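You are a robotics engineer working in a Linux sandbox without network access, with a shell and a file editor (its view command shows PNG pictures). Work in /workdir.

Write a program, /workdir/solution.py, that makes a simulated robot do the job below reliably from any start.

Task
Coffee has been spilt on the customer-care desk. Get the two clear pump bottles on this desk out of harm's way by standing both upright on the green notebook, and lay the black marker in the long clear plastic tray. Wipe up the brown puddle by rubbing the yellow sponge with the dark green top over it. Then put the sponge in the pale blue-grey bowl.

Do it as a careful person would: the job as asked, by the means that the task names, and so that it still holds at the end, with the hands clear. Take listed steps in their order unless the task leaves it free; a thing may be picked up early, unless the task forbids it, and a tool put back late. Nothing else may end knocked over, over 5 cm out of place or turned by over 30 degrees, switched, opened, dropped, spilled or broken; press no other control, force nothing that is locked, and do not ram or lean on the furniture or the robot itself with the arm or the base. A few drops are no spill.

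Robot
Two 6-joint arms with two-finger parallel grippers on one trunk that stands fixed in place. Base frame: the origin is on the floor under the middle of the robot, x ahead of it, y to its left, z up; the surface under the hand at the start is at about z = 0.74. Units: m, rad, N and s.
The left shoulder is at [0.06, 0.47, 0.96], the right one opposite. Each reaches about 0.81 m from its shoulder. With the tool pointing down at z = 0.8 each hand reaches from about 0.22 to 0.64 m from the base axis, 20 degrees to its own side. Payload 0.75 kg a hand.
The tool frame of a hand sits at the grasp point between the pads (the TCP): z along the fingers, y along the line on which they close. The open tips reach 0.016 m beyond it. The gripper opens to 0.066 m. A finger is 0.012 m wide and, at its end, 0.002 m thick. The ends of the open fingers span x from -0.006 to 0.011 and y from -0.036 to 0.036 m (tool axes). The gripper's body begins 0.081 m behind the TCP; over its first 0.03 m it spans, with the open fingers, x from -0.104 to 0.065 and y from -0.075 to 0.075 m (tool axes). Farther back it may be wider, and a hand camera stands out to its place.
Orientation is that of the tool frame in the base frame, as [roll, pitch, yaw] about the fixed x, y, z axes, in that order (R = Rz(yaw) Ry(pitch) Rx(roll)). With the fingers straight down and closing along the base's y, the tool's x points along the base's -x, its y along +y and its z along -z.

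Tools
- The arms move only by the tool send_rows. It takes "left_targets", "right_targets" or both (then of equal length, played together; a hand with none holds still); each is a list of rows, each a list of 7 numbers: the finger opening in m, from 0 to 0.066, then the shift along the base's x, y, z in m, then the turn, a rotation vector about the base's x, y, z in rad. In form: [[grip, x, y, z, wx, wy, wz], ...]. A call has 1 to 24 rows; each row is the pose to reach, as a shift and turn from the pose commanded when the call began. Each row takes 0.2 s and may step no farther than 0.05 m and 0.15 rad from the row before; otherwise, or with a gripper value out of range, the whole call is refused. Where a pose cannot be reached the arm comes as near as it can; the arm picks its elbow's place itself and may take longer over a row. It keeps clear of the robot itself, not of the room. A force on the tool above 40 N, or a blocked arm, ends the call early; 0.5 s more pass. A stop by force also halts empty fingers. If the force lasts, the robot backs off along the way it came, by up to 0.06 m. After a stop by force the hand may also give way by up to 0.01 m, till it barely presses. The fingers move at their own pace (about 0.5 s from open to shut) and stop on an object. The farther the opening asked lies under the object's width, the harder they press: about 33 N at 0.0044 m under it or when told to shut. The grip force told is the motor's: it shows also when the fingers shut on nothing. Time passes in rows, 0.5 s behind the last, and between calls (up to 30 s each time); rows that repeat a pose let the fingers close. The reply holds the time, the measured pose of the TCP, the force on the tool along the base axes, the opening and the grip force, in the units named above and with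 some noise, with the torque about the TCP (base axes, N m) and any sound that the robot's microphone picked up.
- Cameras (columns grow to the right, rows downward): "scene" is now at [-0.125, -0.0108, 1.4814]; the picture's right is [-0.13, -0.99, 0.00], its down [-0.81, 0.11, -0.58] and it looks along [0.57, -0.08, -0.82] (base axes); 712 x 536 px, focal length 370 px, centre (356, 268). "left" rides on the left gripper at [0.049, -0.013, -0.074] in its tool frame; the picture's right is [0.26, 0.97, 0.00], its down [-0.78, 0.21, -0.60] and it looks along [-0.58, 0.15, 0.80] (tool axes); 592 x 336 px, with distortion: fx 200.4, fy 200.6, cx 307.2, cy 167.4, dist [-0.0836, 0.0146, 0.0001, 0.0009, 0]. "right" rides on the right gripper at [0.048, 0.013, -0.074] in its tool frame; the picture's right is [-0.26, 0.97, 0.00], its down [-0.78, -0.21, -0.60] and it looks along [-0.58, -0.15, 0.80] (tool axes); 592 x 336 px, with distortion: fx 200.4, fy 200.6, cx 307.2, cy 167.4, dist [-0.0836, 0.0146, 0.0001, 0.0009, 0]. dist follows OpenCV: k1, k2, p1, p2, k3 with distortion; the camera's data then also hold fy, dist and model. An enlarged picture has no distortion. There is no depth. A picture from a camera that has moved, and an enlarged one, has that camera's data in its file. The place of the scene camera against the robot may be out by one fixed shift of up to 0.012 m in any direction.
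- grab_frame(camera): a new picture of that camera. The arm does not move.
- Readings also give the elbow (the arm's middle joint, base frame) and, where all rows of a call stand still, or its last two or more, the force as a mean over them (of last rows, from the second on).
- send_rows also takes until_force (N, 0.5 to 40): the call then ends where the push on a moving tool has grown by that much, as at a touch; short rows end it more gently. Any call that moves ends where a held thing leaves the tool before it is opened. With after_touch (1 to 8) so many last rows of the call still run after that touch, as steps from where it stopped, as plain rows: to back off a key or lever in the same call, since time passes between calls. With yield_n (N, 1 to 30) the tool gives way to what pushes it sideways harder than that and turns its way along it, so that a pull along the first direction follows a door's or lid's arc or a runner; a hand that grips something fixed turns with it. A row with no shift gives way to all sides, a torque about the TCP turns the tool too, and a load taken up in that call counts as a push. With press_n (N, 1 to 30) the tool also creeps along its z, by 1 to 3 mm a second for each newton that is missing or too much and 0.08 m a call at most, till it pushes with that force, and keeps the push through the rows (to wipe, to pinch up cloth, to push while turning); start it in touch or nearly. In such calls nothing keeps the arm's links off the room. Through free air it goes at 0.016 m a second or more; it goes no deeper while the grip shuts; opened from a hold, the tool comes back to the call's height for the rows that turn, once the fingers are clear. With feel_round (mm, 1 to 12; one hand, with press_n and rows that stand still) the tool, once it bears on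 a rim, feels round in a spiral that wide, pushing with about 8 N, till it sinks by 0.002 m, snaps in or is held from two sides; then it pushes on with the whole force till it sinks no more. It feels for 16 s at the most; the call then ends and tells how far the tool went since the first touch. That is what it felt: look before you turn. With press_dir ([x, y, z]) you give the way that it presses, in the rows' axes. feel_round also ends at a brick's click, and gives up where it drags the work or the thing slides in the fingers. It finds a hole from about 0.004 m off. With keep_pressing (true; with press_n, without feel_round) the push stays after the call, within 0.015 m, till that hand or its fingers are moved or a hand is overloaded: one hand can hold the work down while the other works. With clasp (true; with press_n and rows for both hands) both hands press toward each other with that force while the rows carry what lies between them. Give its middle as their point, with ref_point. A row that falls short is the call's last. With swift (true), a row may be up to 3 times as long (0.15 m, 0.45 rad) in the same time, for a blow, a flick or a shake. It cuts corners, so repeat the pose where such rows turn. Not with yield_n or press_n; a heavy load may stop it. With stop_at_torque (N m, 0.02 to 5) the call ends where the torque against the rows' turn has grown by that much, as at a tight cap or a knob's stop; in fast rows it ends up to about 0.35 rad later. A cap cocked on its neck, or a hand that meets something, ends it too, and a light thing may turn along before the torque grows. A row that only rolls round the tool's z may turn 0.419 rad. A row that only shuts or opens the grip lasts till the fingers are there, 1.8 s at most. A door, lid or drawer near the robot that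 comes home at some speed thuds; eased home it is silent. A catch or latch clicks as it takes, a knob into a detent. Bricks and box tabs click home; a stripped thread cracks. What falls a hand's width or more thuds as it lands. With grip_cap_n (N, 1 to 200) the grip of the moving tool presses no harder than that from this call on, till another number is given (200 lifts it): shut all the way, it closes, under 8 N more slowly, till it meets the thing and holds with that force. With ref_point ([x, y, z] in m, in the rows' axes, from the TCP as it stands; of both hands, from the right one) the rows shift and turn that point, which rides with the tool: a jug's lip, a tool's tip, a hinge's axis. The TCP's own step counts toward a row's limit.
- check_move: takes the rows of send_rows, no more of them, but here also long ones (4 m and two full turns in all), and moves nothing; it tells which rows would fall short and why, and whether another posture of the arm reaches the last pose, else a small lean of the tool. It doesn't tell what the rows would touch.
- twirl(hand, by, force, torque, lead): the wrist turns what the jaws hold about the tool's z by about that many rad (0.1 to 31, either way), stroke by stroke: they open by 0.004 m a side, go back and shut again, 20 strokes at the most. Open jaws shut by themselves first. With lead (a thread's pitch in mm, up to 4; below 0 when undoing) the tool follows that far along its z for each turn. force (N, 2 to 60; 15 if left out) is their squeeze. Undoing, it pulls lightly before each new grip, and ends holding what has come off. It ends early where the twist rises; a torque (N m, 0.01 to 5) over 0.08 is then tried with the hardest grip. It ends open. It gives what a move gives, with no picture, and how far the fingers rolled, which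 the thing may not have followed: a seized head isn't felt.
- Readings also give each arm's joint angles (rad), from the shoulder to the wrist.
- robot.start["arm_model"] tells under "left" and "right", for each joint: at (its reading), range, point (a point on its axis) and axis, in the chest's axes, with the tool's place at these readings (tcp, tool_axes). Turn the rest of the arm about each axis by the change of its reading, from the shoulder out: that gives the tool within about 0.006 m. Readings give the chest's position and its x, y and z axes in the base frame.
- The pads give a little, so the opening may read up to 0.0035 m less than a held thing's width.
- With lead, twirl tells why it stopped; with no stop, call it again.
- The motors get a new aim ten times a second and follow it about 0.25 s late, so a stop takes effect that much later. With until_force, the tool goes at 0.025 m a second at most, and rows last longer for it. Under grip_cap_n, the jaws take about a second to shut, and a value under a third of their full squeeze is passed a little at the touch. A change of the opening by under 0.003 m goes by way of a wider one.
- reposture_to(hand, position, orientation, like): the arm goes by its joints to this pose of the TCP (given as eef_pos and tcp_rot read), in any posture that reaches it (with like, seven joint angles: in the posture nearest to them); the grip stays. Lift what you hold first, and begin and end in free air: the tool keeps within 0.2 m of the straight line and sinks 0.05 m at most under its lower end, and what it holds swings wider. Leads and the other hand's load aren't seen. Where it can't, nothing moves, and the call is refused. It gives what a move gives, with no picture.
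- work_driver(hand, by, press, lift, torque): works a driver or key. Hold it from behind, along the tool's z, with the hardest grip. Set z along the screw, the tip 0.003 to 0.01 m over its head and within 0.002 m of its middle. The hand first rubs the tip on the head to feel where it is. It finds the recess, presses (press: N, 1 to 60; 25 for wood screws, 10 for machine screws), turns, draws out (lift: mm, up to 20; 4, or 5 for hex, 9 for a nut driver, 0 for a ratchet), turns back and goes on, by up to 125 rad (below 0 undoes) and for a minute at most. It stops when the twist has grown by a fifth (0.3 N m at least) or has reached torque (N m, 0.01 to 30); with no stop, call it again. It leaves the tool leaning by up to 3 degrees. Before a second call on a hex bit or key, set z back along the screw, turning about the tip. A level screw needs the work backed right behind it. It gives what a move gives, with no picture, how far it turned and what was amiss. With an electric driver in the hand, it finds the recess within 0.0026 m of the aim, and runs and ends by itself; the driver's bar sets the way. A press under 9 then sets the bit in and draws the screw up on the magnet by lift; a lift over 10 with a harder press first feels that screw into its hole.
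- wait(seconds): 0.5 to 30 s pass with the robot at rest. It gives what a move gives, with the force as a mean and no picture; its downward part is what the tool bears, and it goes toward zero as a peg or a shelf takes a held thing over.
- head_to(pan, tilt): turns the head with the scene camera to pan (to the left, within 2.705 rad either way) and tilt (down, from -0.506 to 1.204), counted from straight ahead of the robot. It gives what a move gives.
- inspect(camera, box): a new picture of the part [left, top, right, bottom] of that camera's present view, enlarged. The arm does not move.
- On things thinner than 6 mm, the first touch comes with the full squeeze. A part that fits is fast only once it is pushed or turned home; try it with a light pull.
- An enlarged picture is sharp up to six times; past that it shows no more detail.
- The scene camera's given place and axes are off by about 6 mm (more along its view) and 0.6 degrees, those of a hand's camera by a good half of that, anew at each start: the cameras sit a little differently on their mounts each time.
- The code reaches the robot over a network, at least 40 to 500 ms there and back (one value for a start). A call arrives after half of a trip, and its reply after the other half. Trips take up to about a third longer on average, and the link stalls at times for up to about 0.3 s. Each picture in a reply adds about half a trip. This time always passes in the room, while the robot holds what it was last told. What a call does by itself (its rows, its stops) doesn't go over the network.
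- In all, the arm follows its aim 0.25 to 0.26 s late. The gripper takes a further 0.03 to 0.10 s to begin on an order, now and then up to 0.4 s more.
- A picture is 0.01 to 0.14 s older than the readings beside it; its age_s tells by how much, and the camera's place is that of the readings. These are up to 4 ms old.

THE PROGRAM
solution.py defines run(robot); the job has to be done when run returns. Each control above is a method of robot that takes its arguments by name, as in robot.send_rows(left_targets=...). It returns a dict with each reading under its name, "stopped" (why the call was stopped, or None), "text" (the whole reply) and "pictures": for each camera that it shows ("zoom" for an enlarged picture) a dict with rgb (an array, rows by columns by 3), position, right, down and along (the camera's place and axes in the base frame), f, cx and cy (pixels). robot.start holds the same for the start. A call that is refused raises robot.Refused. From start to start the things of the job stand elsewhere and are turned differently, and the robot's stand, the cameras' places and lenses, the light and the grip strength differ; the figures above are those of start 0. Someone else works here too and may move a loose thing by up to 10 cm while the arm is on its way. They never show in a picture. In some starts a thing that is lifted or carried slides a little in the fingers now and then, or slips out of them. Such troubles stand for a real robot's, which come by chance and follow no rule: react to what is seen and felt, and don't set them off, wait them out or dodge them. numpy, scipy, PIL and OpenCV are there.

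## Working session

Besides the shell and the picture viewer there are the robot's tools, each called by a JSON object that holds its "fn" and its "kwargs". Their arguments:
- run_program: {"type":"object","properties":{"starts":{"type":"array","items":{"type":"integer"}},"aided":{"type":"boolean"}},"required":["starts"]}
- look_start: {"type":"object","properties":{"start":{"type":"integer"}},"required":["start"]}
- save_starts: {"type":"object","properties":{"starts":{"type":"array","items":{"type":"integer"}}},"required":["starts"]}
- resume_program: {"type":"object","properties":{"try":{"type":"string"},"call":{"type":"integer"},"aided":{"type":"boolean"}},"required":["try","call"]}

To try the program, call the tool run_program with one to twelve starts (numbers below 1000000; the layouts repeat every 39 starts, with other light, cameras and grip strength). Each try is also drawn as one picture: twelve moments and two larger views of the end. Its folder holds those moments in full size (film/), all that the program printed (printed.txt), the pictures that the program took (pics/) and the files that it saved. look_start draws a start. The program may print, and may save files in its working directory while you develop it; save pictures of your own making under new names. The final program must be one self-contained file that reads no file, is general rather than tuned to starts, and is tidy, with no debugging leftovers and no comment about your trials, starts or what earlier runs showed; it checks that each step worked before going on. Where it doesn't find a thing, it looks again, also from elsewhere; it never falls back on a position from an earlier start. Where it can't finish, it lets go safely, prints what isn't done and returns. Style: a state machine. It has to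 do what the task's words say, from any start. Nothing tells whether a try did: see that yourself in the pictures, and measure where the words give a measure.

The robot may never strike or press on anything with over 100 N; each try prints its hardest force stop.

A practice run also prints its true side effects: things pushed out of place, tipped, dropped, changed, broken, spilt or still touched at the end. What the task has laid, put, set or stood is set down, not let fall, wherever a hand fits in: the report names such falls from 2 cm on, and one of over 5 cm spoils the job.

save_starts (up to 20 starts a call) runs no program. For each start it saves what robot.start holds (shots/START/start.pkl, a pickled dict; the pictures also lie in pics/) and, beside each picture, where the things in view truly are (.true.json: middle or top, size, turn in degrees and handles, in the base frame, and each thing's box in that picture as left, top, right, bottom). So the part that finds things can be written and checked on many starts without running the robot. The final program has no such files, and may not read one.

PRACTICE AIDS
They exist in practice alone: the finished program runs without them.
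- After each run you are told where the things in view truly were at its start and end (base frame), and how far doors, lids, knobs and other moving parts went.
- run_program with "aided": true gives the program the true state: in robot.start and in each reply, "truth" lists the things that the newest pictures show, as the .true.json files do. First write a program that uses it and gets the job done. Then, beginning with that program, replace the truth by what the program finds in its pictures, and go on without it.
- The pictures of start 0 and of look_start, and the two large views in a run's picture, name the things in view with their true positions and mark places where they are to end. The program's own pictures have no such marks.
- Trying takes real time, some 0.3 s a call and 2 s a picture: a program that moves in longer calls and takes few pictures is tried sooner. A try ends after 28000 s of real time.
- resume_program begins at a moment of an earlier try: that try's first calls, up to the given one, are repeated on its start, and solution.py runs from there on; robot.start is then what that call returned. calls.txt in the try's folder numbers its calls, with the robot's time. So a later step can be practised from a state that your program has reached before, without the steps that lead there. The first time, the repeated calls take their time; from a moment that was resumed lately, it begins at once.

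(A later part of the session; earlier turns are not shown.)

```bash
cd /workdir/dev; ls; wc -l src/*.py; cat src/a_head.py src/b_arm.py
```

```text
a.png
an1.pkl
an1.py
an2.py
an3.py
an4.pkl
an4.py
an5.py
an6.py
an7.py
b.png
b_arm_old.py
base0.py
boxcal.py
build.sh
common.py
e1.py
e2.py
e3.py
e4.py
e5.py
e6.py
e7.py
ed.py
ehelp.py
lib.py
lv.py
m0.png
m1.png
m2.png
m3.png
mont.py
pv.py
spy.py
src
src_v1
t1.py
t10.py
t11.py
t12.py
t2.py
t3.py
t4.py
t5.py
t6.py
t7.py
t8.py
t9.py
x005.npy
   59 src/a_head.py
  182 src/b_arm.py
  242 src/c_see.py
  118 src/d_eyes.py
  196 src/e_plan.py
  366 src/f_job.py
 1163 total
"""Clear the customer-care desk and wipe up the coffee.

A state machine stands both pump bottles on the notebook, lays the marker in
the tray, wipes the puddle with the sponge and puts the sponge in the bowl.
The head camera finds the things and checks every step; the hand cameras guide
the last centimetres, since the arms' readings are only roughly true.
"""
from collections import Counter, namedtuple
from contextlib import suppress

import cv2
import numpy as np
from scipy.ndimage import map_coordinates
from scipy.spatial import KDTree
from scipy.spatial.transform import Rotation

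DESK = 0.74
UP = np.array([0.0, 0.0, 1.0])
OPEN = 0.066
TIP = 0.016                       # the fingertips reach this far beyond the TCP
DOWN = np.pi / 2                  # pitch of a tool that points straight down


class Setback(Exception):
    """A step did not work out; the state machine decides how to go on."""


def turn(vector):
    return cv2.Rodrigues(np.asarray(vector, float))[0]


def turn_vector(matrix):
    return Rotation.from_matrix(matrix).as_rotvec()


def unit(vectors):
    return vectors / np.linalg.norm(vectors, axis=-1, keepdims=True)


def level(angle):
    return np.array([np.cos(angle), np.sin(angle), 0.0])


def bearing(vector):
    return np.arctan2(vector[1], vector[0])


def wrap(angle, period=2 * np.pi):
    return (angle + period / 2) % period - period / 2


def at(place, z):
    return np.array([place[0], place[1], z])


def apart(a, b):
    return np.hypot(a[0] - b[0], a[1] - b[1])


# ---------------------------------------------------------------- the arms

# pitch: how far the fingers point down; swing: how far their heading is turned from
# the line that leads out from the shoulder; roll: how far they lean to the side.
Pose = namedtuple("Pose", "place pitch swing roll", defaults=[0.0, 0.0])


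def shifted(pose, shift):
    return pose._replace(place=pose.place + shift)


def lined(poses, step):
    """The straight ways through these poses in short steps, without the first pose."""
    path = []
    for a, b in zip(poses, poses[1:]):
        count = int(max(np.linalg.norm(b.place - a.place), abs(b.pitch - a.pitch) / 4,
                        abs(b.swing - a.swing) / 5, abs(b.roll - a.roll) / 4) / step) + 1
        path += [Pose(*(u + (v - u) * k / count for u, v in zip(a, b))) for k in range(1, count + 1)]
    return path


class Arm:
    """One arm and its gripper.

    The joints stick, so each is aimed beyond its goal by a lead that depends
    on its load and direction and is learnt from every free move.
    """

    UPPER, CRANK, FORE, HAND = 0.30585, 0.196, 0.3, 0.1998
    TOOL = np.array([[0.0, 0.0, 1.0], [0.0, 1.0, 0.0], [-1.0, 0.0, 0.0]])
    LEAD = np.array([[-2.3, -11, 0, 0, -5.5, -3], [2.3, 1, 1, 0, 0.5, 3]]) * 1e-3
    LEAD_PER_NM = np.array([[0, -3.5, -3, 0, 0, 0], [0, -0.7, 0, 0, 0, 0]]) * 1e-3

    def __init__(self, robot, side):
        self.robot, self.side = robot, side
        outward = 1 if side == "left" else -1
        self.shoulder = np.array([0.06, 0.47 * outward, 0.96])
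        self.rest = Pose(np.array([0.33, 0.52 * outward, 1.08]), DOWN)
        self.learnt = np.zeros((2, 6))
        self.grip, self.load = OPEN, 0.0
        self.aim = None
        self.read(robot.start)

    def read(self, reply):
        def value(name):
            return np.array(reply[f"{self.side}_{name}"])
        self.place, self.angles, self.posture = value("eef_pos"), value("tcp_rot"), value("joint angles")
        self.axes = Rotation.from_euler("xyz", self.angles).as_matrix()
        self.gap, self.squeeze = float(value("finger_gap")), float(value("gripper_force"))
        ahead, roll = unit(np.cross(self.axes[:, 1], UP)), np.arcsin(self.axes[2, 1])
        pitch = np.arctan2(-self.axes[:, 0] @ ahead, self.axes[:, 2] @ ahead)
        pose = self.facing(self.place, pitch, bearing(ahead), roll if abs(roll) > 0.1 else 0.0)
        straight = pose.pitch < 1.0 and abs(pose.swing) < 0.1
        self.pose = pose._replace(swing=0.0) if straight else pose

    def facing(self, place, pitch, heading, roll=0.0):
        return Pose(place, pitch, wrap(heading - bearing(place - self.shoulder)), roll)

    def heading(self, pose):
        return bearing(pose.place - self.shoulder) + pose.swing

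    def tool(self, pose):
        return turn(UP * self.heading(pose)) @ turn([pose.roll, 0, 0]) @ turn([0, pose.pitch, 0]) @ self.TOOL

    def wrist(self, pose):
        """The wrist's place from the shoulder."""
        return pose.place - self.HAND * self.tool(pose)[:, 2] - self.shoulder

    def stretch(self, pose):
        return np.linalg.norm(self.wrist(pose))

    def forward(self, q):
        """Place and axes of the tool at these joint angles."""
        waist = turn(UP * q[0])
        fore = waist @ turn([0, q[1] + q[2] - np.pi / 2, 0])
        axes = fore @ turn([q[3], 0, 0]) @ turn([0, q[4], 0]) @ turn([q[5], 0, 0]) @ self.TOOL
        upper = waist @ [np.sin(q[1] + self.CRANK), 0, np.cos(q[1] + self.CRANK)]
        place = self.shoulder + self.UPPER * upper + self.FORE * fore[:, 0] + self.HAND * axes[:, 2]
        return place, axes

    def inverse(self, pose):
        wrist, a, b = self.wrist(pose), self.UPPER, self.FORE
        span = np.clip(np.linalg.norm(wrist), 0.1, 0.6)
        lean = (np.arctan2(np.hypot(*wrist[:2]), wrist[2])
                - np.arccos((a * a + span * span - b * b) / (2 * a * span)))
        bend = np.pi - np.arccos((a * a + b * b - span * span) / (2 * a * b))
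        fore = turn(UP * bearing(wrist)) @ turn([0, lean + bend - np.pi / 2, 0])
        rest = fore.T @ self.tool(pose) @ self.TOOL.T
        twist = wrap(np.arctan2(rest[1, 0], -rest[2, 0]), np.pi)
        rest = turn([-twist, 0, 0]) @ rest
        return np.array([bearing(wrist), lean - self.CRANK, bend + self.CRANK, twist,
                         np.arctan2(-rest[2, 0], rest[0, 0]), np.arctan2(-rest[1, 2], rest[1, 1])])

    def leads(self, q):
        """How far beyond its goal each joint is aimed, going down (row 0) and up (row 1)."""
        upper, fore = np.sin(q[1] + self.CRANK), np.sin(q[1] + q[2])
        hand = fore * np.cos(q[4]) + np.cos(q[1] + q[2]) * np.sin(q[4]) * np.cos(q[3])
        torque = np.zeros(6)
        torque[4] = (0.9 + self.load * self.HAND) * hand
        torque[2] = (4.5 + self.load * self.FORE) * fore + torque[4]
        torque[1] = (7.9 + self.load * self.UPPER) * upper + torque[2]
        return self.LEAD + self.LEAD_PER_NM * torque + self.learnt

    def anchor(self):
        """Command the present pose outright, so that the aim is known."""
        self.aim = self.place.copy(), self.axes.copy()
        try:
            self.read(self.robot.reposture_to(
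                hand=self.side, position=self.place.tolist(), orientation=self.angles.tolist(),
                like=self.posture.tolist()))
        except self.robot.Refused as refusal:
            print(f"The {self.side} arm keeps its aim: {refusal}")

    def play(self, aims):
        """Send tool poses as rows, split so as to keep within a row's limits."""
        poses, last = [], self.aim
        for place, axes in aims:
            shift, twist = place - last[0], turn_vector(axes @ last[1].T)
            parts = int(max(np.linalg.norm(shift) / 0.049, np.linalg.norm(twist) / 0.145)) + 1
            poses += [(last[0] + shift * k / parts, turn(twist * k / parts) @ last[1])
                      for k in range(1, parts + 1)]
            last = poses[-1]
        for first in range(0, len(poses), 24):
            batch = poses[first:first + 24]
            rows = [np.r_[self.grip, place - self.aim[0], turn_vector(axes @ self.aim[1].T)].tolist()
                    for place, axes in batch]
            reply = self.robot.send_rows(**{f"{self.side}_targets": rows})
            self.read(reply)
            self.aim = batch[-1]
            if reply["stopped"]:
                self.anchor()
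                raise Setback(reply["stopped"])

    def follow(self, path, learn):
        """Run through joint angles, then slacken so that the arm stays where it is."""
        start = reached = self.inverse(self.pose)
        way, aims = np.zeros(6), []
        for q in path:
            step = np.where(abs(q - reached) > 0.0015, q - reached, 0.0)
            way = np.where(step != 0, np.sign(step), way)
            low, high = self.leads(q)
            lead = (low + high) / 2 + way * (high - low) / 2
            if not aims:
                aims.append(reached + lead)
            reached = reached + step
            aims.append(reached + lead)
        aims += [aims[-1]] * 2 + [reached + self.leads(reached).mean(0)]
        self.play([self.forward(q) for q in aims])
        if learn:
            end = self.inverse(self.pose)
            miss = np.clip(reached - end, -0.012, 0.012) * np.where(abs(end - start) < 0.0015, 1.0, 0.4)
            for j in (0, 1, 2, 4):
                self.learnt[int(way[j] > 0), j] += miss[j] * abs(way[j])
            self.learnt = np.clip(self.learnt, -0.025, 0.025)

    def go(self, *poses, step=0.025, learn=True):
        if max(self.stretch(pose) for pose in poses) > 0.597:
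            raise Setback(f"the {self.side} arm cannot reach there")
        self.follow([self.inverse(pose) for pose in lined([self.pose, *poses], step)], learn)

    def settle(self, pose, within=0.002):
        """Go to a pose and correct until the reading is near enough."""
        for _ in range(4):
            self.go(pose, step=0.01)
            if np.linalg.norm(self.place - pose.place) < within:
                break

    def lower(self, pose, lowest, give=0.004):
        """Sink from a pose until something holds the tool up; tell whether it does."""
        height, held = pose.place[2], False
        while height > lowest and not held:
            height, before = max(height - 0.005, lowest), self.place[2]
            self.go(pose._replace(place=at(pose.place, height)), step=0.005, learn=False)
            held = self.place[2] - height > give and before - self.place[2] < 0.003
        self.go(self.pose, learn=False)
        return held

    def jaws(self, opening):
        self.grip = opening
        self.play([self.aim] * 2)
```

```bash
cd /workdir/dev; cat src/c_see.py src/d_eyes.py
```

```text
# ---------------------------------------------------------------- pictures

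class View:
    """A picture with its camera."""

    def __init__(self, picture, shift=0.0):
        self.rgb = cv2.GaussianBlur(np.asarray(picture["rgb"], np.float32), (0, 0), 0.6)
        self.eye = np.array(picture["position"]) + shift
        self.axes = np.array([picture["right"], picture["down"], picture["along"]]).T
        self.focal = np.array([picture["f"], picture.get("fy", picture["f"])])
        self.centre = np.array([picture["cx"], picture["cy"]]) - 0.5
        self.bend = picture.get("dist")
        self.bright = np.percentile(self.rgb[..., 1], 85)
        self.pale = self.rgb.min(2) > 0.5 * self.bright

    def pixels(self, points):
        """Columns and rows at which these points show."""
        local = self.axes.T @ np.reshape(points, (-1, 3)).T - (self.eye @ self.axes)[:, None]
        flat = local[:2] / np.maximum(local[2], 1e-3)
        if self.bend is not None:
            square = np.minimum((flat * flat).sum(0), 5.0)
            flat *= 1 + self.bend[0] * square + self.bend[1] * square * square
        return (flat * self.focal[:, None] + self.centre[:, None]).reshape(2, *np.shape(points)[:-1])

    def sample(self, image, points):
        """The image's values where these points show; NaN outside it."""
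        return map_coordinates(image, self.pixels(points)[::-1], order=1, cval=np.nan)

    def grain(self, place):
        """The size of a pixel at this place."""
        return np.linalg.norm(place - self.eye) / self.focal[0]

    def ratio(self, a, b):
        """How much stronger one colour channel is than another, compared with the pale desk."""
        ratio = np.log((self.rgb[..., a] + 15) / (self.rgb[..., b] + 15))
        return ratio - (np.median(ratio[self.pale]) if self.pale.any() else 0)


def ramp(value, low, high):
    return np.clip((value - low) / (high - low), 0, 1)


def green(view):
    return ramp(view.ratio(1, 0), 0.03, 0.16) * ramp(view.ratio(1, 0) + view.ratio(1, 2), 0.08, 0.26)


def brown(view):
    return ramp(view.ratio(0, 1), 0.08, 0.28) * ramp(view.ratio(1, 2), 0.0, 0.2)


def black(view):
    """Black things, with their lettering and glints filled in."""
    shade = view.rgb.max(2) / view.bright - 2 * np.clip(view.ratio(2, 0), 0, 0.1)
    mask = ramp(shade, 0.58, 0.3) * ramp(abs(view.ratio(0, 1)), 0.35, 0.2)
    return cv2.morphologyEx(mask, cv2.MORPH_CLOSE, cv2.getStructuringElement(cv2.MORPH_ELLIPSE, (11, 11)))


def dark(view):
    return -np.log(view.rgb.max(2) + 30)


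def pale_blue(view):
    return ramp(view.ratio(2, 0), 0.0, 0.2) * ramp(view.rgb.min(2) / view.bright, 0.25, 0.45)


def white(view):
    return (np.minimum(view.ratio(2, 0), 0.2) * 4
            + np.log((view.rgb.min(2) + 30) / (view.bright + 30)) * 3 + 1)


def light(view):
    return np.log(view.rgb[..., 2] + 30) * 10


# ---------------------------------------------------------------- the things

def drum(radius, low, high):
    ring = np.array([level(a) for a in np.linspace(0, 2 * np.pi, 32, endpoint=False)]) * radius
    return np.vstack([ring + UP * low, ring + UP * high])


def rod(radius, start, end):
    return drum(radius, start, end)[:, ::-1]


def slab(length, width, low, high, corner=0.0):
    return np.vstack([drum(corner, low, high)[::2] + [x * (length / 2 - corner), y * (width / 2 - corner), 0]
                      for x in (-1, 1) for y in (-1, 1)])


# parts: convex pieces about an origin that lies `height` over the desk, x along
# the thing; tint: what sets it off; period: the turn after which it looks the
# same; stride: the step of a search; least: the lowest score of a true match;
# wire: only its rim shows, as a thin line.
Thing = namedtuple("Thing", "name parts height tint period stride least wire", defaults=[False])
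PUMP = Thing("bottle", [drum(0.016, -0.01, 0.01), drum(0.0058, 0.0, 0.035), drum(0.0073, 0.0305, 0.046),
                        drum(0.012, 0.0435, 0.0485)], 0.17, white, 0, 0.003, 0.4)
NOTEBOOK = Thing("notebook", [slab(0.21, 0.149, -0.011, 0)], 0.012, green, np.pi, 0.012, 0.22)
SPONGE = Thing("sponge", [slab(0.094, 0.0645, -0.006, 0, 0.009)], 0.032, green, np.pi, 0.008, 0.42)
MARKER = Thing("marker", [rod(0.0087, -0.059, 0.03), rod(0.0102, 0.018, 0.059)], 0.009, black,
               2 * np.pi, 0.005, 0.45)
TRAY = Thing("tray", [slab(0.213, 0.056, 0, 0)], 0.048, light, np.pi, 0.005, 0.6, True)
BOWL = Thing("bowl", [drum(0.079, 0, 0)], 0.056, pale_blue, 0, 0.01, 0.25)
THINGS = PUMP, NOTEBOOK, MARKER, TRAY, SPONGE, BOWL
FINGER = np.vstack([slab(0.0096, 0.0017, TIP, TIP) + [0.003, 0.034, 0],
                    slab(0.0218, 0.0144, -0.015, -0.015) + [0.0036, 0.0404, 0]])
OPEN_FINGERS = Thing("fingers", [FINGER, FINGER * [1, -1, 1]], 0, dark, 0, 0.005, 0.4)


class Sighting(namedtuple("Sighting", "place axes score")):
    @property
    def heading(self):
        return bearing(self.axes[:, 0])


def outline(parts, eye, count):
    """Points on the outline of convex parts seen from the eye, and the ways out of it."""
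    ahead = unit(np.vstack(parts).mean(0) - eye)
    side = unit(np.cross(ahead, [0.6, 0.5, 0.62]))

    def flat(points):
        rays = points - eye
        return np.float32(rays @ np.c_[side, np.cross(ahead, side)] / (rays @ ahead)[:, None] * 1000)

    hulls = [part[cv2.convexHull(flat(part), returnPoints=False)[:, 0]] for part in parts]
    spacing = cv2.arcLength(cv2.convexHull(flat(np.vstack(hulls))), True) / count
    points, outward = [], []
    for hull in hulls:
        ring = np.vstack([hull, hull[:1]])
        run = np.r_[0, np.cumsum(np.linalg.norm(np.diff(flat(ring), axis=0), axis=1))]
        marks = np.arange(spacing / 2, run[-1], spacing)
        edge = np.searchsorted(run, marks) - 1
        along = np.diff(ring, axis=0)[edge]
        spots = ring[edge] + along * ((marks - run[edge]) / np.diff(run)[edge])[:, None]
        others = [flat(other) for other in hulls if other is not hull]
        free = [all(cv2.pointPolygonTest(other, spot.tolist(), False) < 0 for other in others)
                for spot in flat(spots)]
        points.append(spots[free])
        outward.append(unit(np.cross(along, spots - eye))[free])
    return np.vstack(points), np.vstack(outward)


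def contrast(view, image, points, steps, wire):
    """How far the image falls off across each point by its step; of a wire, to both sides."""
    inner, outer = view.sample(image, points - steps), view.sample(image, points + steps)
    if wire:
        inner, outer = view.sample(image, points), np.maximum(inner, outer)
    return np.nan_to_num(inner - outer)


def scan(view, image, thing, centre, reach):
    """The likeliest poses of a thing on a grid about the centre."""
    stride = thing.stride
    grid = np.meshgrid(*[np.arange(-(r // stride), r // stride + 1) * stride for r in reach])
    places = centre + np.stack(grid, -1).reshape(-1, 3)
    crest = cv2.dilate(image, np.ones((2 * int(0.6 * stride / view.grain(centre) + 0.5) + 1,) * 2))
    if thing.tint in (white, black):
        places = places[view.sample(crest, places) > 0.3]
    if thing.period:
        eye = UP * 10
        turns = np.arange(0, thing.period, 1.3 * stride / abs(np.vstack(thing.parts)).max())
        headings = np.tile(turns[:, None], len(places))
    else:
        eye = np.array([-apart(view.eye, centre), 0, view.eye[2] - centre[2]])
        headings = bearing((places - view.eye).T)[None]
    points, outward = outline(thing.parts, eye, 28 if thing.period else 48)
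    scores = []
    for row in headings:
        axes = Rotation.from_rotvec(np.outer(row[:1] if thing.period else row, -UP)).as_matrix()
        fall = contrast(view, crest if thing.wire else image, places[:, None] + points @ axes,
                        outward @ axes * stride * (2 if thing.wire else 0.9), thing.wire)
        scores.append(np.tanh(2 * fall).mean(1))
    scores, guesses = np.array(scores), []
    while len(guesses) < 8 and scores.size and scores.max() > 0.1:
        row, best = np.unravel_index(scores.argmax(), scores.shape)
        guesses.append(Sighting(places[best], turn(UP * headings[row, best]), scores[row, best]))
        alike = abs(wrap(headings - headings[row, best])) < 0.5
        scores[alike & (np.linalg.norm(places - places[best], axis=1) < 6 * stride)] = 0
    return guesses


def refine(view, image, thing, guess, give):
    """Pull an outline onto the picture's edges; give: how freely it shifts and turns."""
    place, axes = guess.place, guess.axes
    grain, moved = view.grain(place), np.zeros(6)
    margin = max(1.5 * grain, 0.003) if thing.wire else max(1.2 * grain, 0.001)
    for share in (1.5, 1.2, 0.8, 0.5, 0.3, 0.3):
        span = max(share * thing.stride, 2 * grain)
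        points, outward = (a @ axes.T for a in outline(thing.parts, (view.eye - place) @ axes, 120))
        offsets = np.linspace(-span, span, 25)
        fall = contrast(view, image, place + points[:, None] + outward[:, None] * offsets[:, None],
                        outward[:, None] * margin, thing.wire)
        fall = fall * (1 - 0.4 * (offsets / span) ** 2)
        edges, clear = offsets[fall.argmax(1)], ramp(fall.max(1), 0.05, 0.5)
        slopes = np.c_[outward, np.cross(points, outward)] * give
        change = np.zeros(6)
        for _ in range(5):
            weight = clear / (1 + ((edges - slopes @ change) / (0.3 * span)) ** 2) / span ** 2
            change = np.linalg.solve(slopes.T * weight @ slopes + np.eye(6),
                                     slopes.T * weight @ edges - moved)
        moved += change
        place, axes = place + (change * give)[:3], turn((change * give)[3:]) @ axes
    return Sighting(place, axes, np.tanh(2 * fall[:, abs(offsets) <= margin].max(1)).mean())


def vetted(view, image, thing, fit):
    """A match, scored down as far as its outline is not filled out or stands out from nothing."""
    if thing.wire:
        return fit
    points, outward = (a @ fit.axes.T for a in outline(thing.parts, (view.eye - fit.place) @ fit.axes, 120))
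    inner, outer = (view.sample(image, fit.place + points + outward * thing.stride * k) for k in (-1.2, 1.5))
    filled = (inner > np.fmax(outer + 0.1, 0.25)).sum() / max(np.isfinite(inner).sum(), 1)
    return fit._replace(score=fit.score * filled)


FLAT = np.array([0.05, 0.05, 0, 0, 0, 0.5])
LOOSE = np.array([0.05, 0.05, 0.01, 0.04, 0.04, 0.5])


def distinct(fits):
    """One match for each place, the best first."""
    found = []
    for fit in sorted(fits, key=lambda fit: -fit.score):
        if all(apart(fit.place, other.place) > 0.045 for other in found):
            found.append(fit)
    return found


def search(view, thing, centre, reach):
    """All separate matches of a thing on the desk, within reach of the centre."""
    image = thing.tint(view)
    guesses = scan(view, image, thing, at(centre, DESK + thing.height), (reach, reach, 0))
    return distinct(vetted(view, image, thing, refine(view, image, thing, guess, FLAT)) for guess in guesses)


def close_up(view, thing, centre, reach):
    """The best match of a thing near the camera, at any height and tilt, or None."""
    image = thing.tint(view)
    fits = [refine(view, image, thing, guess, LOOSE) for guess in scan(view, image, thing, centre, reach)]
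    return max((fit for fit in fits if fit.score > 0.4), key=lambda fit: fit.score, default=None)


# ---------------------------------------------------------------- the cameras

def desk_grid(centre, reach, step):
    """Points on the desk, in a square about the centre."""
    offsets = np.arange(-reach, reach, step)
    return at(centre, DESK) + np.stack(np.meshgrid(offsets, offsets, [0.0]), -1)[:, :, 0]


def puddle_in(view, centre, reach):
    """The desk points under the largest brown patch that has bare desk round it."""
    step = 0.002
    grid = desk_grid(centre, reach, step)
    wet = np.uint8(view.sample(brown(view), grid) > 0.5)
    bare = view.sample(view.rgb.min(2), grid) > 0.45 * view.bright
    count, labels = cv2.connectedComponents(cv2.morphologyEx(wet, cv2.MORPH_CLOSE, np.ones((3, 3))))
    areas = np.bincount(labels.ravel()) * step ** 2
    for label in sorted(range(1, count), key=lambda label: -areas[label]):
        if 0.0012 < areas[label] < 0.015:
            patch = np.uint8(labels == label)
            ring = cv2.dilate(patch, np.ones((11, 11))) > cv2.dilate(patch, np.ones((5, 5)))
            if bare[ring].mean() > 0.65 and cv2.erode(patch, np.ones((11, 11))).any():
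                return grid[patch > 0]
    return None


class Eyes:
    """The cameras. What the head sees is shifted to agree with what a hand saw last."""

    TILES = np.array([[0.48, -0.22, 0.83], [0.48, 0.27, 0.83]])

    def __init__(self, robot):
        self.robot = robot
        self.shift = np.zeros(3)
        self.known, self.mounts = {}, {}
        self.pan = self.whole = self.tiles = None

    def __getitem__(self, thing):
        return self.known[thing.name][0]

    def zoom(self, place, focal=1100):
        size = np.array(self.whole.rgb.shape[1::-1])
        half = size / 2 * self.whole.focal / focal
        middle = np.clip(self.whole.pixels(place), half, size - half)
        box = np.round(np.r_[middle - half, middle + half]).astype(int).tolist()
        return View(self.robot.inspect(camera="scene", box=box)["pictures"]["zoom"], self.shift)

    def look(self, pan):
        """Turn the head and take two enlarged views that cover the desk."""
        if pan != self.pan:
            self.robot.head_to(pan=pan, tilt=0.83)
            self.pan, self.whole = pan, View(self.robot.grab_frame(camera="scene")["pictures"]["scene"])
        self.tiles = [(self.zoom(tile, 780), tile) for tile in self.TILES @ turn(UP * pan).T]

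    def find(self, thing, tiles):
        """Search these views for a thing, first where it was; tell whether it is found."""
        count = 2 if thing is PUMP else 1
        found = distinct(fit for seen in self.known.get(thing.name, []) for view, _ in tiles
                         for fit in search(view, thing, seen.place, 0.012) if fit.score > 0.78)
        if len(found) < count:
            found = distinct(found + [fit for view, tile in tiles for fit in search(view, thing, tile, 0.32)
                                      if fit.score > thing.least])
        if len(found) >= count:
            self.known[thing.name] = found[:count]
        return len(found) >= count

    def glance(self, thing, which=0):
        """Where a thing is now: where it was, unless it shows clearly better close by."""
        before = self.known[thing.name][which]
        view = self.zoom(before.place)
        image = thing.tint(view)
        stays = vetted(view, image, thing, refine(view, image, thing, before, FLAT / 100)).score
        for seen in search(view, thing, before.place, 0.125)[:1]:
            if seen.score > max(stays + 0.12, 0.6 * thing.least):
                half_turns = round(wrap(seen.heading - before.heading) / np.pi)
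                self.known[thing.name][which] = seen._replace(axes=turn(UP * np.pi * half_turns) @ seen.axes)
        return self.known[thing.name][which]

    def puddle(self):
        patches = [puddle_in(view, tile, 0.3) for view, tile in self.tiles]
        return max((patch for patch in patches if patch is not None), key=len, default=None)

    def stains(self, wet):
        """The desk points, at and round a puddle's place, that are still browner than the desk."""
        view, grid = self.zoom(wet.mean(0)), desk_grid(wet.mean(0), 0.1, 0.002)
        tint, warm = (view.sample(cv2.GaussianBlur(view.ratio(0, k), (0, 0), 1.5), grid) for k in (2, 1))
        stained = (KDTree(wet).query(grid)[0] < 0.025) & (tint > 0.15) & (warm > 0.25 * tint)
        return grid[cv2.morphologyEx(np.uint8(stained), cv2.MORPH_OPEN, np.ones((2, 2))) > 0]

    def hand_view(self, arm):
        """A hand camera's view, its mount corrected by where the open fingers show."""
        view = View(self.robot.grab_frame(camera=arm.side)["pictures"][arm.side])
        score, mount = self.mounts.get(arm.side, (OPEN_FINGERS.least, np.zeros(3)))
        if arm.gap > OPEN - 0.001 and arm.pose.pitch > 1:
            fit = refine(view, dark(view), OPEN_FINGERS, Sighting(arm.place, arm.axes, 0),
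                         np.array([0.005, 0.005, 0.005, 0, 0, 0]))
            if fit.score > score:
                mount = (arm.place - fit.place) @ arm.axes
                self.mounts[arm.side] = fit.score, mount
        view.eye = view.eye + arm.axes @ mount
        return view

    def peer(self, arm, thing, place, reach):
        return close_up(self.hand_view(arm), thing, place, reach)

    def agree(self, thing, by_hand):
        """Shift the head's view of everything so that it sees this thing where the hand does."""
        def miss(seen):
            ray = seen.place - (self.whole.eye + self.shift)
            return by_hand - seen.place - ray * (by_hand[2] - seen.place[2]) / ray[2]

        change = miss(self[thing])
        if np.linalg.norm(change) > 0.012:
            change = miss(self.glance(thing))
        self.shift = self.shift + change
        self.known = {name: [seen._replace(place=seen.place + change) for seen in sightings]
                      for name, sightings in self.known.items()}
```

```bash
cd /workdir/dev; cat src/e_plan.py
```

```text
# ---------------------------------------------------------------- planning

# Balls (x, y, z, radius) that enclose the hand, in the tool's frame.
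FINGER_BALLS = np.array([[0.003, 0.0, 0.012, 0.005], [0.004, 0.004, -0.015, 0.013],
                         [0.004, 0.008, -0.05, 0.022]])
BODY_BALLS = np.array([[0, -0.052, -0.1, 0.03], [0, 0, -0.1, 0.035], [0, 0.052, -0.1, 0.03],
                       [0.046, 0, -0.09, 0.024], [-0.07, 0, -0.115, 0.038],
                       [0, 0, -0.15, 0.04], [0, 0, -0.2, 0.042]])
# Balls that enclose a held thing, from the TCP: x along the heading, z up.
EMPTY = np.zeros((0, 4))
HELD_BOTTLE = np.array([[0, 0, z, 0.037] for z in (-0.145, -0.08, 0.01)])
HELD_MARKER = np.array([[x, 0, -0.011, 0.012] for x in np.linspace(-0.055, 0.055, 7)])
HELD_SPONGE = np.array([[x, y, -0.014, 0.016] for x in (-0.032, 0, 0.032) for y in (-0.017, 0.017)])
PLATE_EDGE = 0.185                # the robot's own base plate overhangs the desk up to here
PLATE = np.array([[PLATE_EDGE - 50, 0, 0.835, 50]])
FAR = 0.572                       # the farthest that a wrist goes from its shoulder with ease


def posts(thing, seen):
    """Upright cylinders (x, y, top, radius) that enclose a thing."""
    length, width, top, radius = {"bottle": (0, 0, 0.975, 0.037), "bowl": (0, 0, 0.796, 0.078),
                                  "tray": (0.17, 0, 0.788, 0.032), "sponge": (0.036, 0, 0.772, 0.034),
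                                  "marker": (0.1, 0, 0.762, 0.013),
                                  "notebook": (0.19, 0.135, 0.753, 0.014)}[thing.name]
    xs, ys = (np.linspace(-size / 2, size / 2, int(np.ceil(size / 0.025)) + 1) for size in (length, width))
    return np.array([[*(seen.place + seen.axes @ [x, y, 0])[:2], top, radius] for x in xs for y in ys])


def clearance(arm, poses, obstacles, gap, held=EMPTY):
    """The least distance of the hand, its forearm and its load from the obstacles."""
    fingers = FINGER_BALLS + [0, gap / 2, 0, 0]
    hand, balls = np.vstack([fingers, fingers * [1, -1, 1, 1], BODY_BALLS]), []
    for pose in poses:
        wrist = arm.wrist(pose)
        forearm = arm.shoulder + wrist + np.outer([0.06, 0.12], UP * 0.25 - unit(wrist))
        balls += [np.c_[pose.place + hand[:, :3] @ arm.tool(pose).T, hand[:, 3]],
                  np.c_[forearm, [0.035, 0.035]],
                  np.c_[pose.place + held[:, :3] @ turn(UP * arm.heading(pose)).T, held[:, 3]]]
    balls = np.vstack(balls)[:, None]
    beside = np.linalg.norm(balls[..., :2] - obstacles[:, :2], axis=2) - obstacles[:, 3]
    above = balls[..., 2] - obstacles[:, 2]
    free = np.where((beside > 0) & (above > 0), np.hypot(beside, above), np.maximum(beside, above))
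    return (free - balls[..., 3]).min()


def lack(value, wanted, scale):
    """A cost for having less than is wanted."""
    return (np.maximum(wanted - value, 0) / scale) ** 2


def strain(arm, poses, obstacles, gap, held=EMPTY):
    """How awkward these poses are: near obstacles, or near the ends of the arm's range."""
    stretches = [arm.stretch(pose) for pose in poses]
    return (lack(clearance(arm, poses, obstacles, gap, held), 0.022, 0.008)
            + lack(FAR - max(stretches), 0.02, 0.012) + lack(FAR - max(stretches), -0.008, 0.002)
            + lack(min(stretches), 0.22, 0.025) + lack(2.7, max(abs(pose.swing) for pose in poses), 0.05))


def within_reach(arm, pose):
    while arm.stretch(pose) > 0.585 and apart(pose.place, arm.shoulder) > 0.2:
        pose = shifted(pose, -0.002 * level(bearing(pose.place - arm.shoulder)))
    return pose


def route(arm, goal, obstacles, held):
    """The lowest way to a pose that keeps clear of the obstacles."""
    start = arm.pose

    def raised(pose, height):
        return within_reach(arm, pose._replace(place=at(pose.place, max(pose.place[2], height))))

    def room(poses):
        return clearance(arm, poses, obstacles, arm.gap, held)

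    ways = [[raised(start, z), raised(goal, z)] for z in (DESK, 0.8, 0.825, 0.85, 0.9, 1.02)]
    enough = min(0.016, room(ways[3]) - 0.002)
    return max(ways, key=lambda way: min(room([way[0], *lined(way, 0.02)]), enough)) + [goal]


def inset(notebook, place):
    """How far inside the notebook's edge a place lies."""
    return (np.array([0.105, 0.0745]) - abs((place - notebook.place) @ notebook.axes)[..., :2]).min(-1)


def carry_way(arm, start, end, obstacles):
    """The cost and the corners of the best level way for a held bottle."""
    aside = np.cross(UP, level(bearing(end.place - start.place)))
    options = []
    for detour in (0, 0.06, -0.06, 0.12, -0.12, 0.18, -0.18):
        way = [start, start._replace(place=(start.place + end.place) / 2 + aside * detour), end]
        options.append((strain(arm, lined(way, 0.04), obstacles, 0.032, HELD_BOTTLE) + 8 * abs(detour), way))
        if options[-1][0] < 1:
            break
    return min(options, key=lambda option: option[0])


Haul = namedtuple("Haul", "cost arm pitch source spot")


def plan_haul(grips, source, spot, obstacles):
    """The best of these grips (arm, pitch) for taking a bottle by its collar to a spot."""
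    options = []
    for arm, pitch in grips:
        ends = [Pose(at(source, 0.915), pitch), Pose(at(spot, 0.925), pitch)]
        ends += [shifted(pose, -0.04 * arm.tool(pose)[:, 2]) for pose in ends]
        cost = strain(arm, ends, obstacles, OPEN) + ((pitch - np.radians(30)) / 0.3) ** 2
        options.append(Haul(cost, arm, pitch, source, spot))
    best = min(options, key=lambda haul: haul.cost)
    start, end = (Pose(at(place, 0.935), best.pitch) for place in (source, spot))
    return best._replace(cost=best.cost + 0.5 * carry_way(best.arm, start, end, obstacles)[0])


def spot_cost(notebook, spots, worked):
    """Bottles belong well inside the notebook and away from where the hand will work."""
    cost = lack(inset(notebook, spots), 0.06, 0.008) + lack(spots[..., 0] - PLATE_EDGE, 0.06, 0.006)
    for place in worked:
        cost = cost + lack(np.linalg.norm((spots - place)[..., :2], axis=-1), 0.17, 0.02)
    return cost


def with_bottles(obstacles, places):
    return np.vstack([obstacles] + [posts(PUMP, Sighting(place, np.eye(3), 1)) for place in places])


def plan_bottles(arms, waiting, standing, notebook, obstacles, worked, grip=None):
    """The next haul, chosen so that the one after it goes well too; grip: of a bottle in hand."""
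    grips = [(arm, pitch) for arm in arms for pitch in np.radians([30, 20, 42, 54, 66])]
    now = [grip] if grip else grips
    grid = np.array([[x, y, 0] for x in np.arange(-5, 6) * 0.012 for y in np.arange(-3, 4) * 0.012])
    spots = notebook.place + grid @ notebook.axes.T
    costs = spot_cost(notebook, spots, worked)
    if len(waiting) == 1:
        costs = costs + lack(np.linalg.norm((spots - standing[0])[:, :2], axis=1), 0.1, 0.008)
        hauls = [(plan_haul(now, waiting[0], spots[k], with_bottles(obstacles, standing)), costs[k])
                 for k in np.argsort(costs)[:16]]
    else:
        pairs = costs + costs[:, None] + lack(np.linalg.norm(spots - spots[:, None], axis=2), 0.1, 0.008)
        hauls = []
        for i, j in zip(*np.unravel_index(np.argsort(pairs, None)[:30], pairs.shape)):
            for first, second in [waiting] if grip else [waiting, waiting[::-1]]:
                later = plan_haul(grips, second, spots[j], with_bottles(obstacles, [spots[i]]))
                hauls.append((plan_haul(now, first, spots[i], with_bottles(obstacles, [second])),
                              pairs[i, j] + min(later.cost, 40)))
    return min(hauls, key=lambda option: option[0].cost + option[1])[0]


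# A part of a job with a gripped thing: where the hand has to be, and how it may face there.
Stage = namedtuple("Stage", "places headings obstacles gap held rolls", defaults=[EMPTY, (0.0,)])


def best_facing(arm, pitch, stage):
    """The cost and the pose, at the stage's first place, of the easiest way to face."""
    options = []
    for heading in stage.headings:
        for roll in stage.rolls:
            poses = [arm.facing(place, pitch, heading, roll) for place in stage.places]
            cost = strain(arm, poses, stage.obstacles, stage.gap, stage.held)
            options.append((cost + 0.2 * abs(poses[0].swing) + 25 * abs(roll), poses[0]))
    return min(options, key=lambda option: option[0])


def plan_grasp(arms, stages):
    """The arm, and its pose in the first stage, that suit all stages best."""
    options = []
    for arm in arms:
        for lean in np.radians([0, 10, 20, 30]):
            plans = [best_facing(arm, DOWN - lean, stage) for stage in stages]
            options.append((sum(cost for cost, _ in plans) + (lean / 0.25) ** 2, arm, plans[0][1]))
    return min(options, key=lambda option: option[0])


def plan_strokes(arm, middle, wet, obstacles):
    """Zigzag strokes that cover the wet points, cut short where they would touch something."""
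    heading = arm.heading(middle)
    axes = turn(UP * heading)
    along, across, _ = ((wet - middle.place) @ axes).T
    strokes = []
    for lane in np.linspace(across.min(), across.max(), 5):
        covered = along[abs(across - lane) < abs(across - lane).min() + 0.02]
        half = max(np.ptp(covered) / 2 - 0.012, 0.025)
        for end in (covered.min() + covered.max()) / 2 + np.array([half, -half]):
            for share in np.linspace(1, 0, 11):
                pose = arm.facing(middle.place + share * axes @ [end, lane, 0], middle.pitch, heading)
                if arm.stretch(pose) < 0.58 and clearance(arm, [pose], obstacles, arm.gap, HELD_SPONGE) > 0.004:
                    break
            strokes.append(pose)
    return strokes


def both_ways(seen):
    return [seen.heading, seen.heading + np.pi]


ANY_WAY = np.radians(np.arange(0, 360, 15))
```

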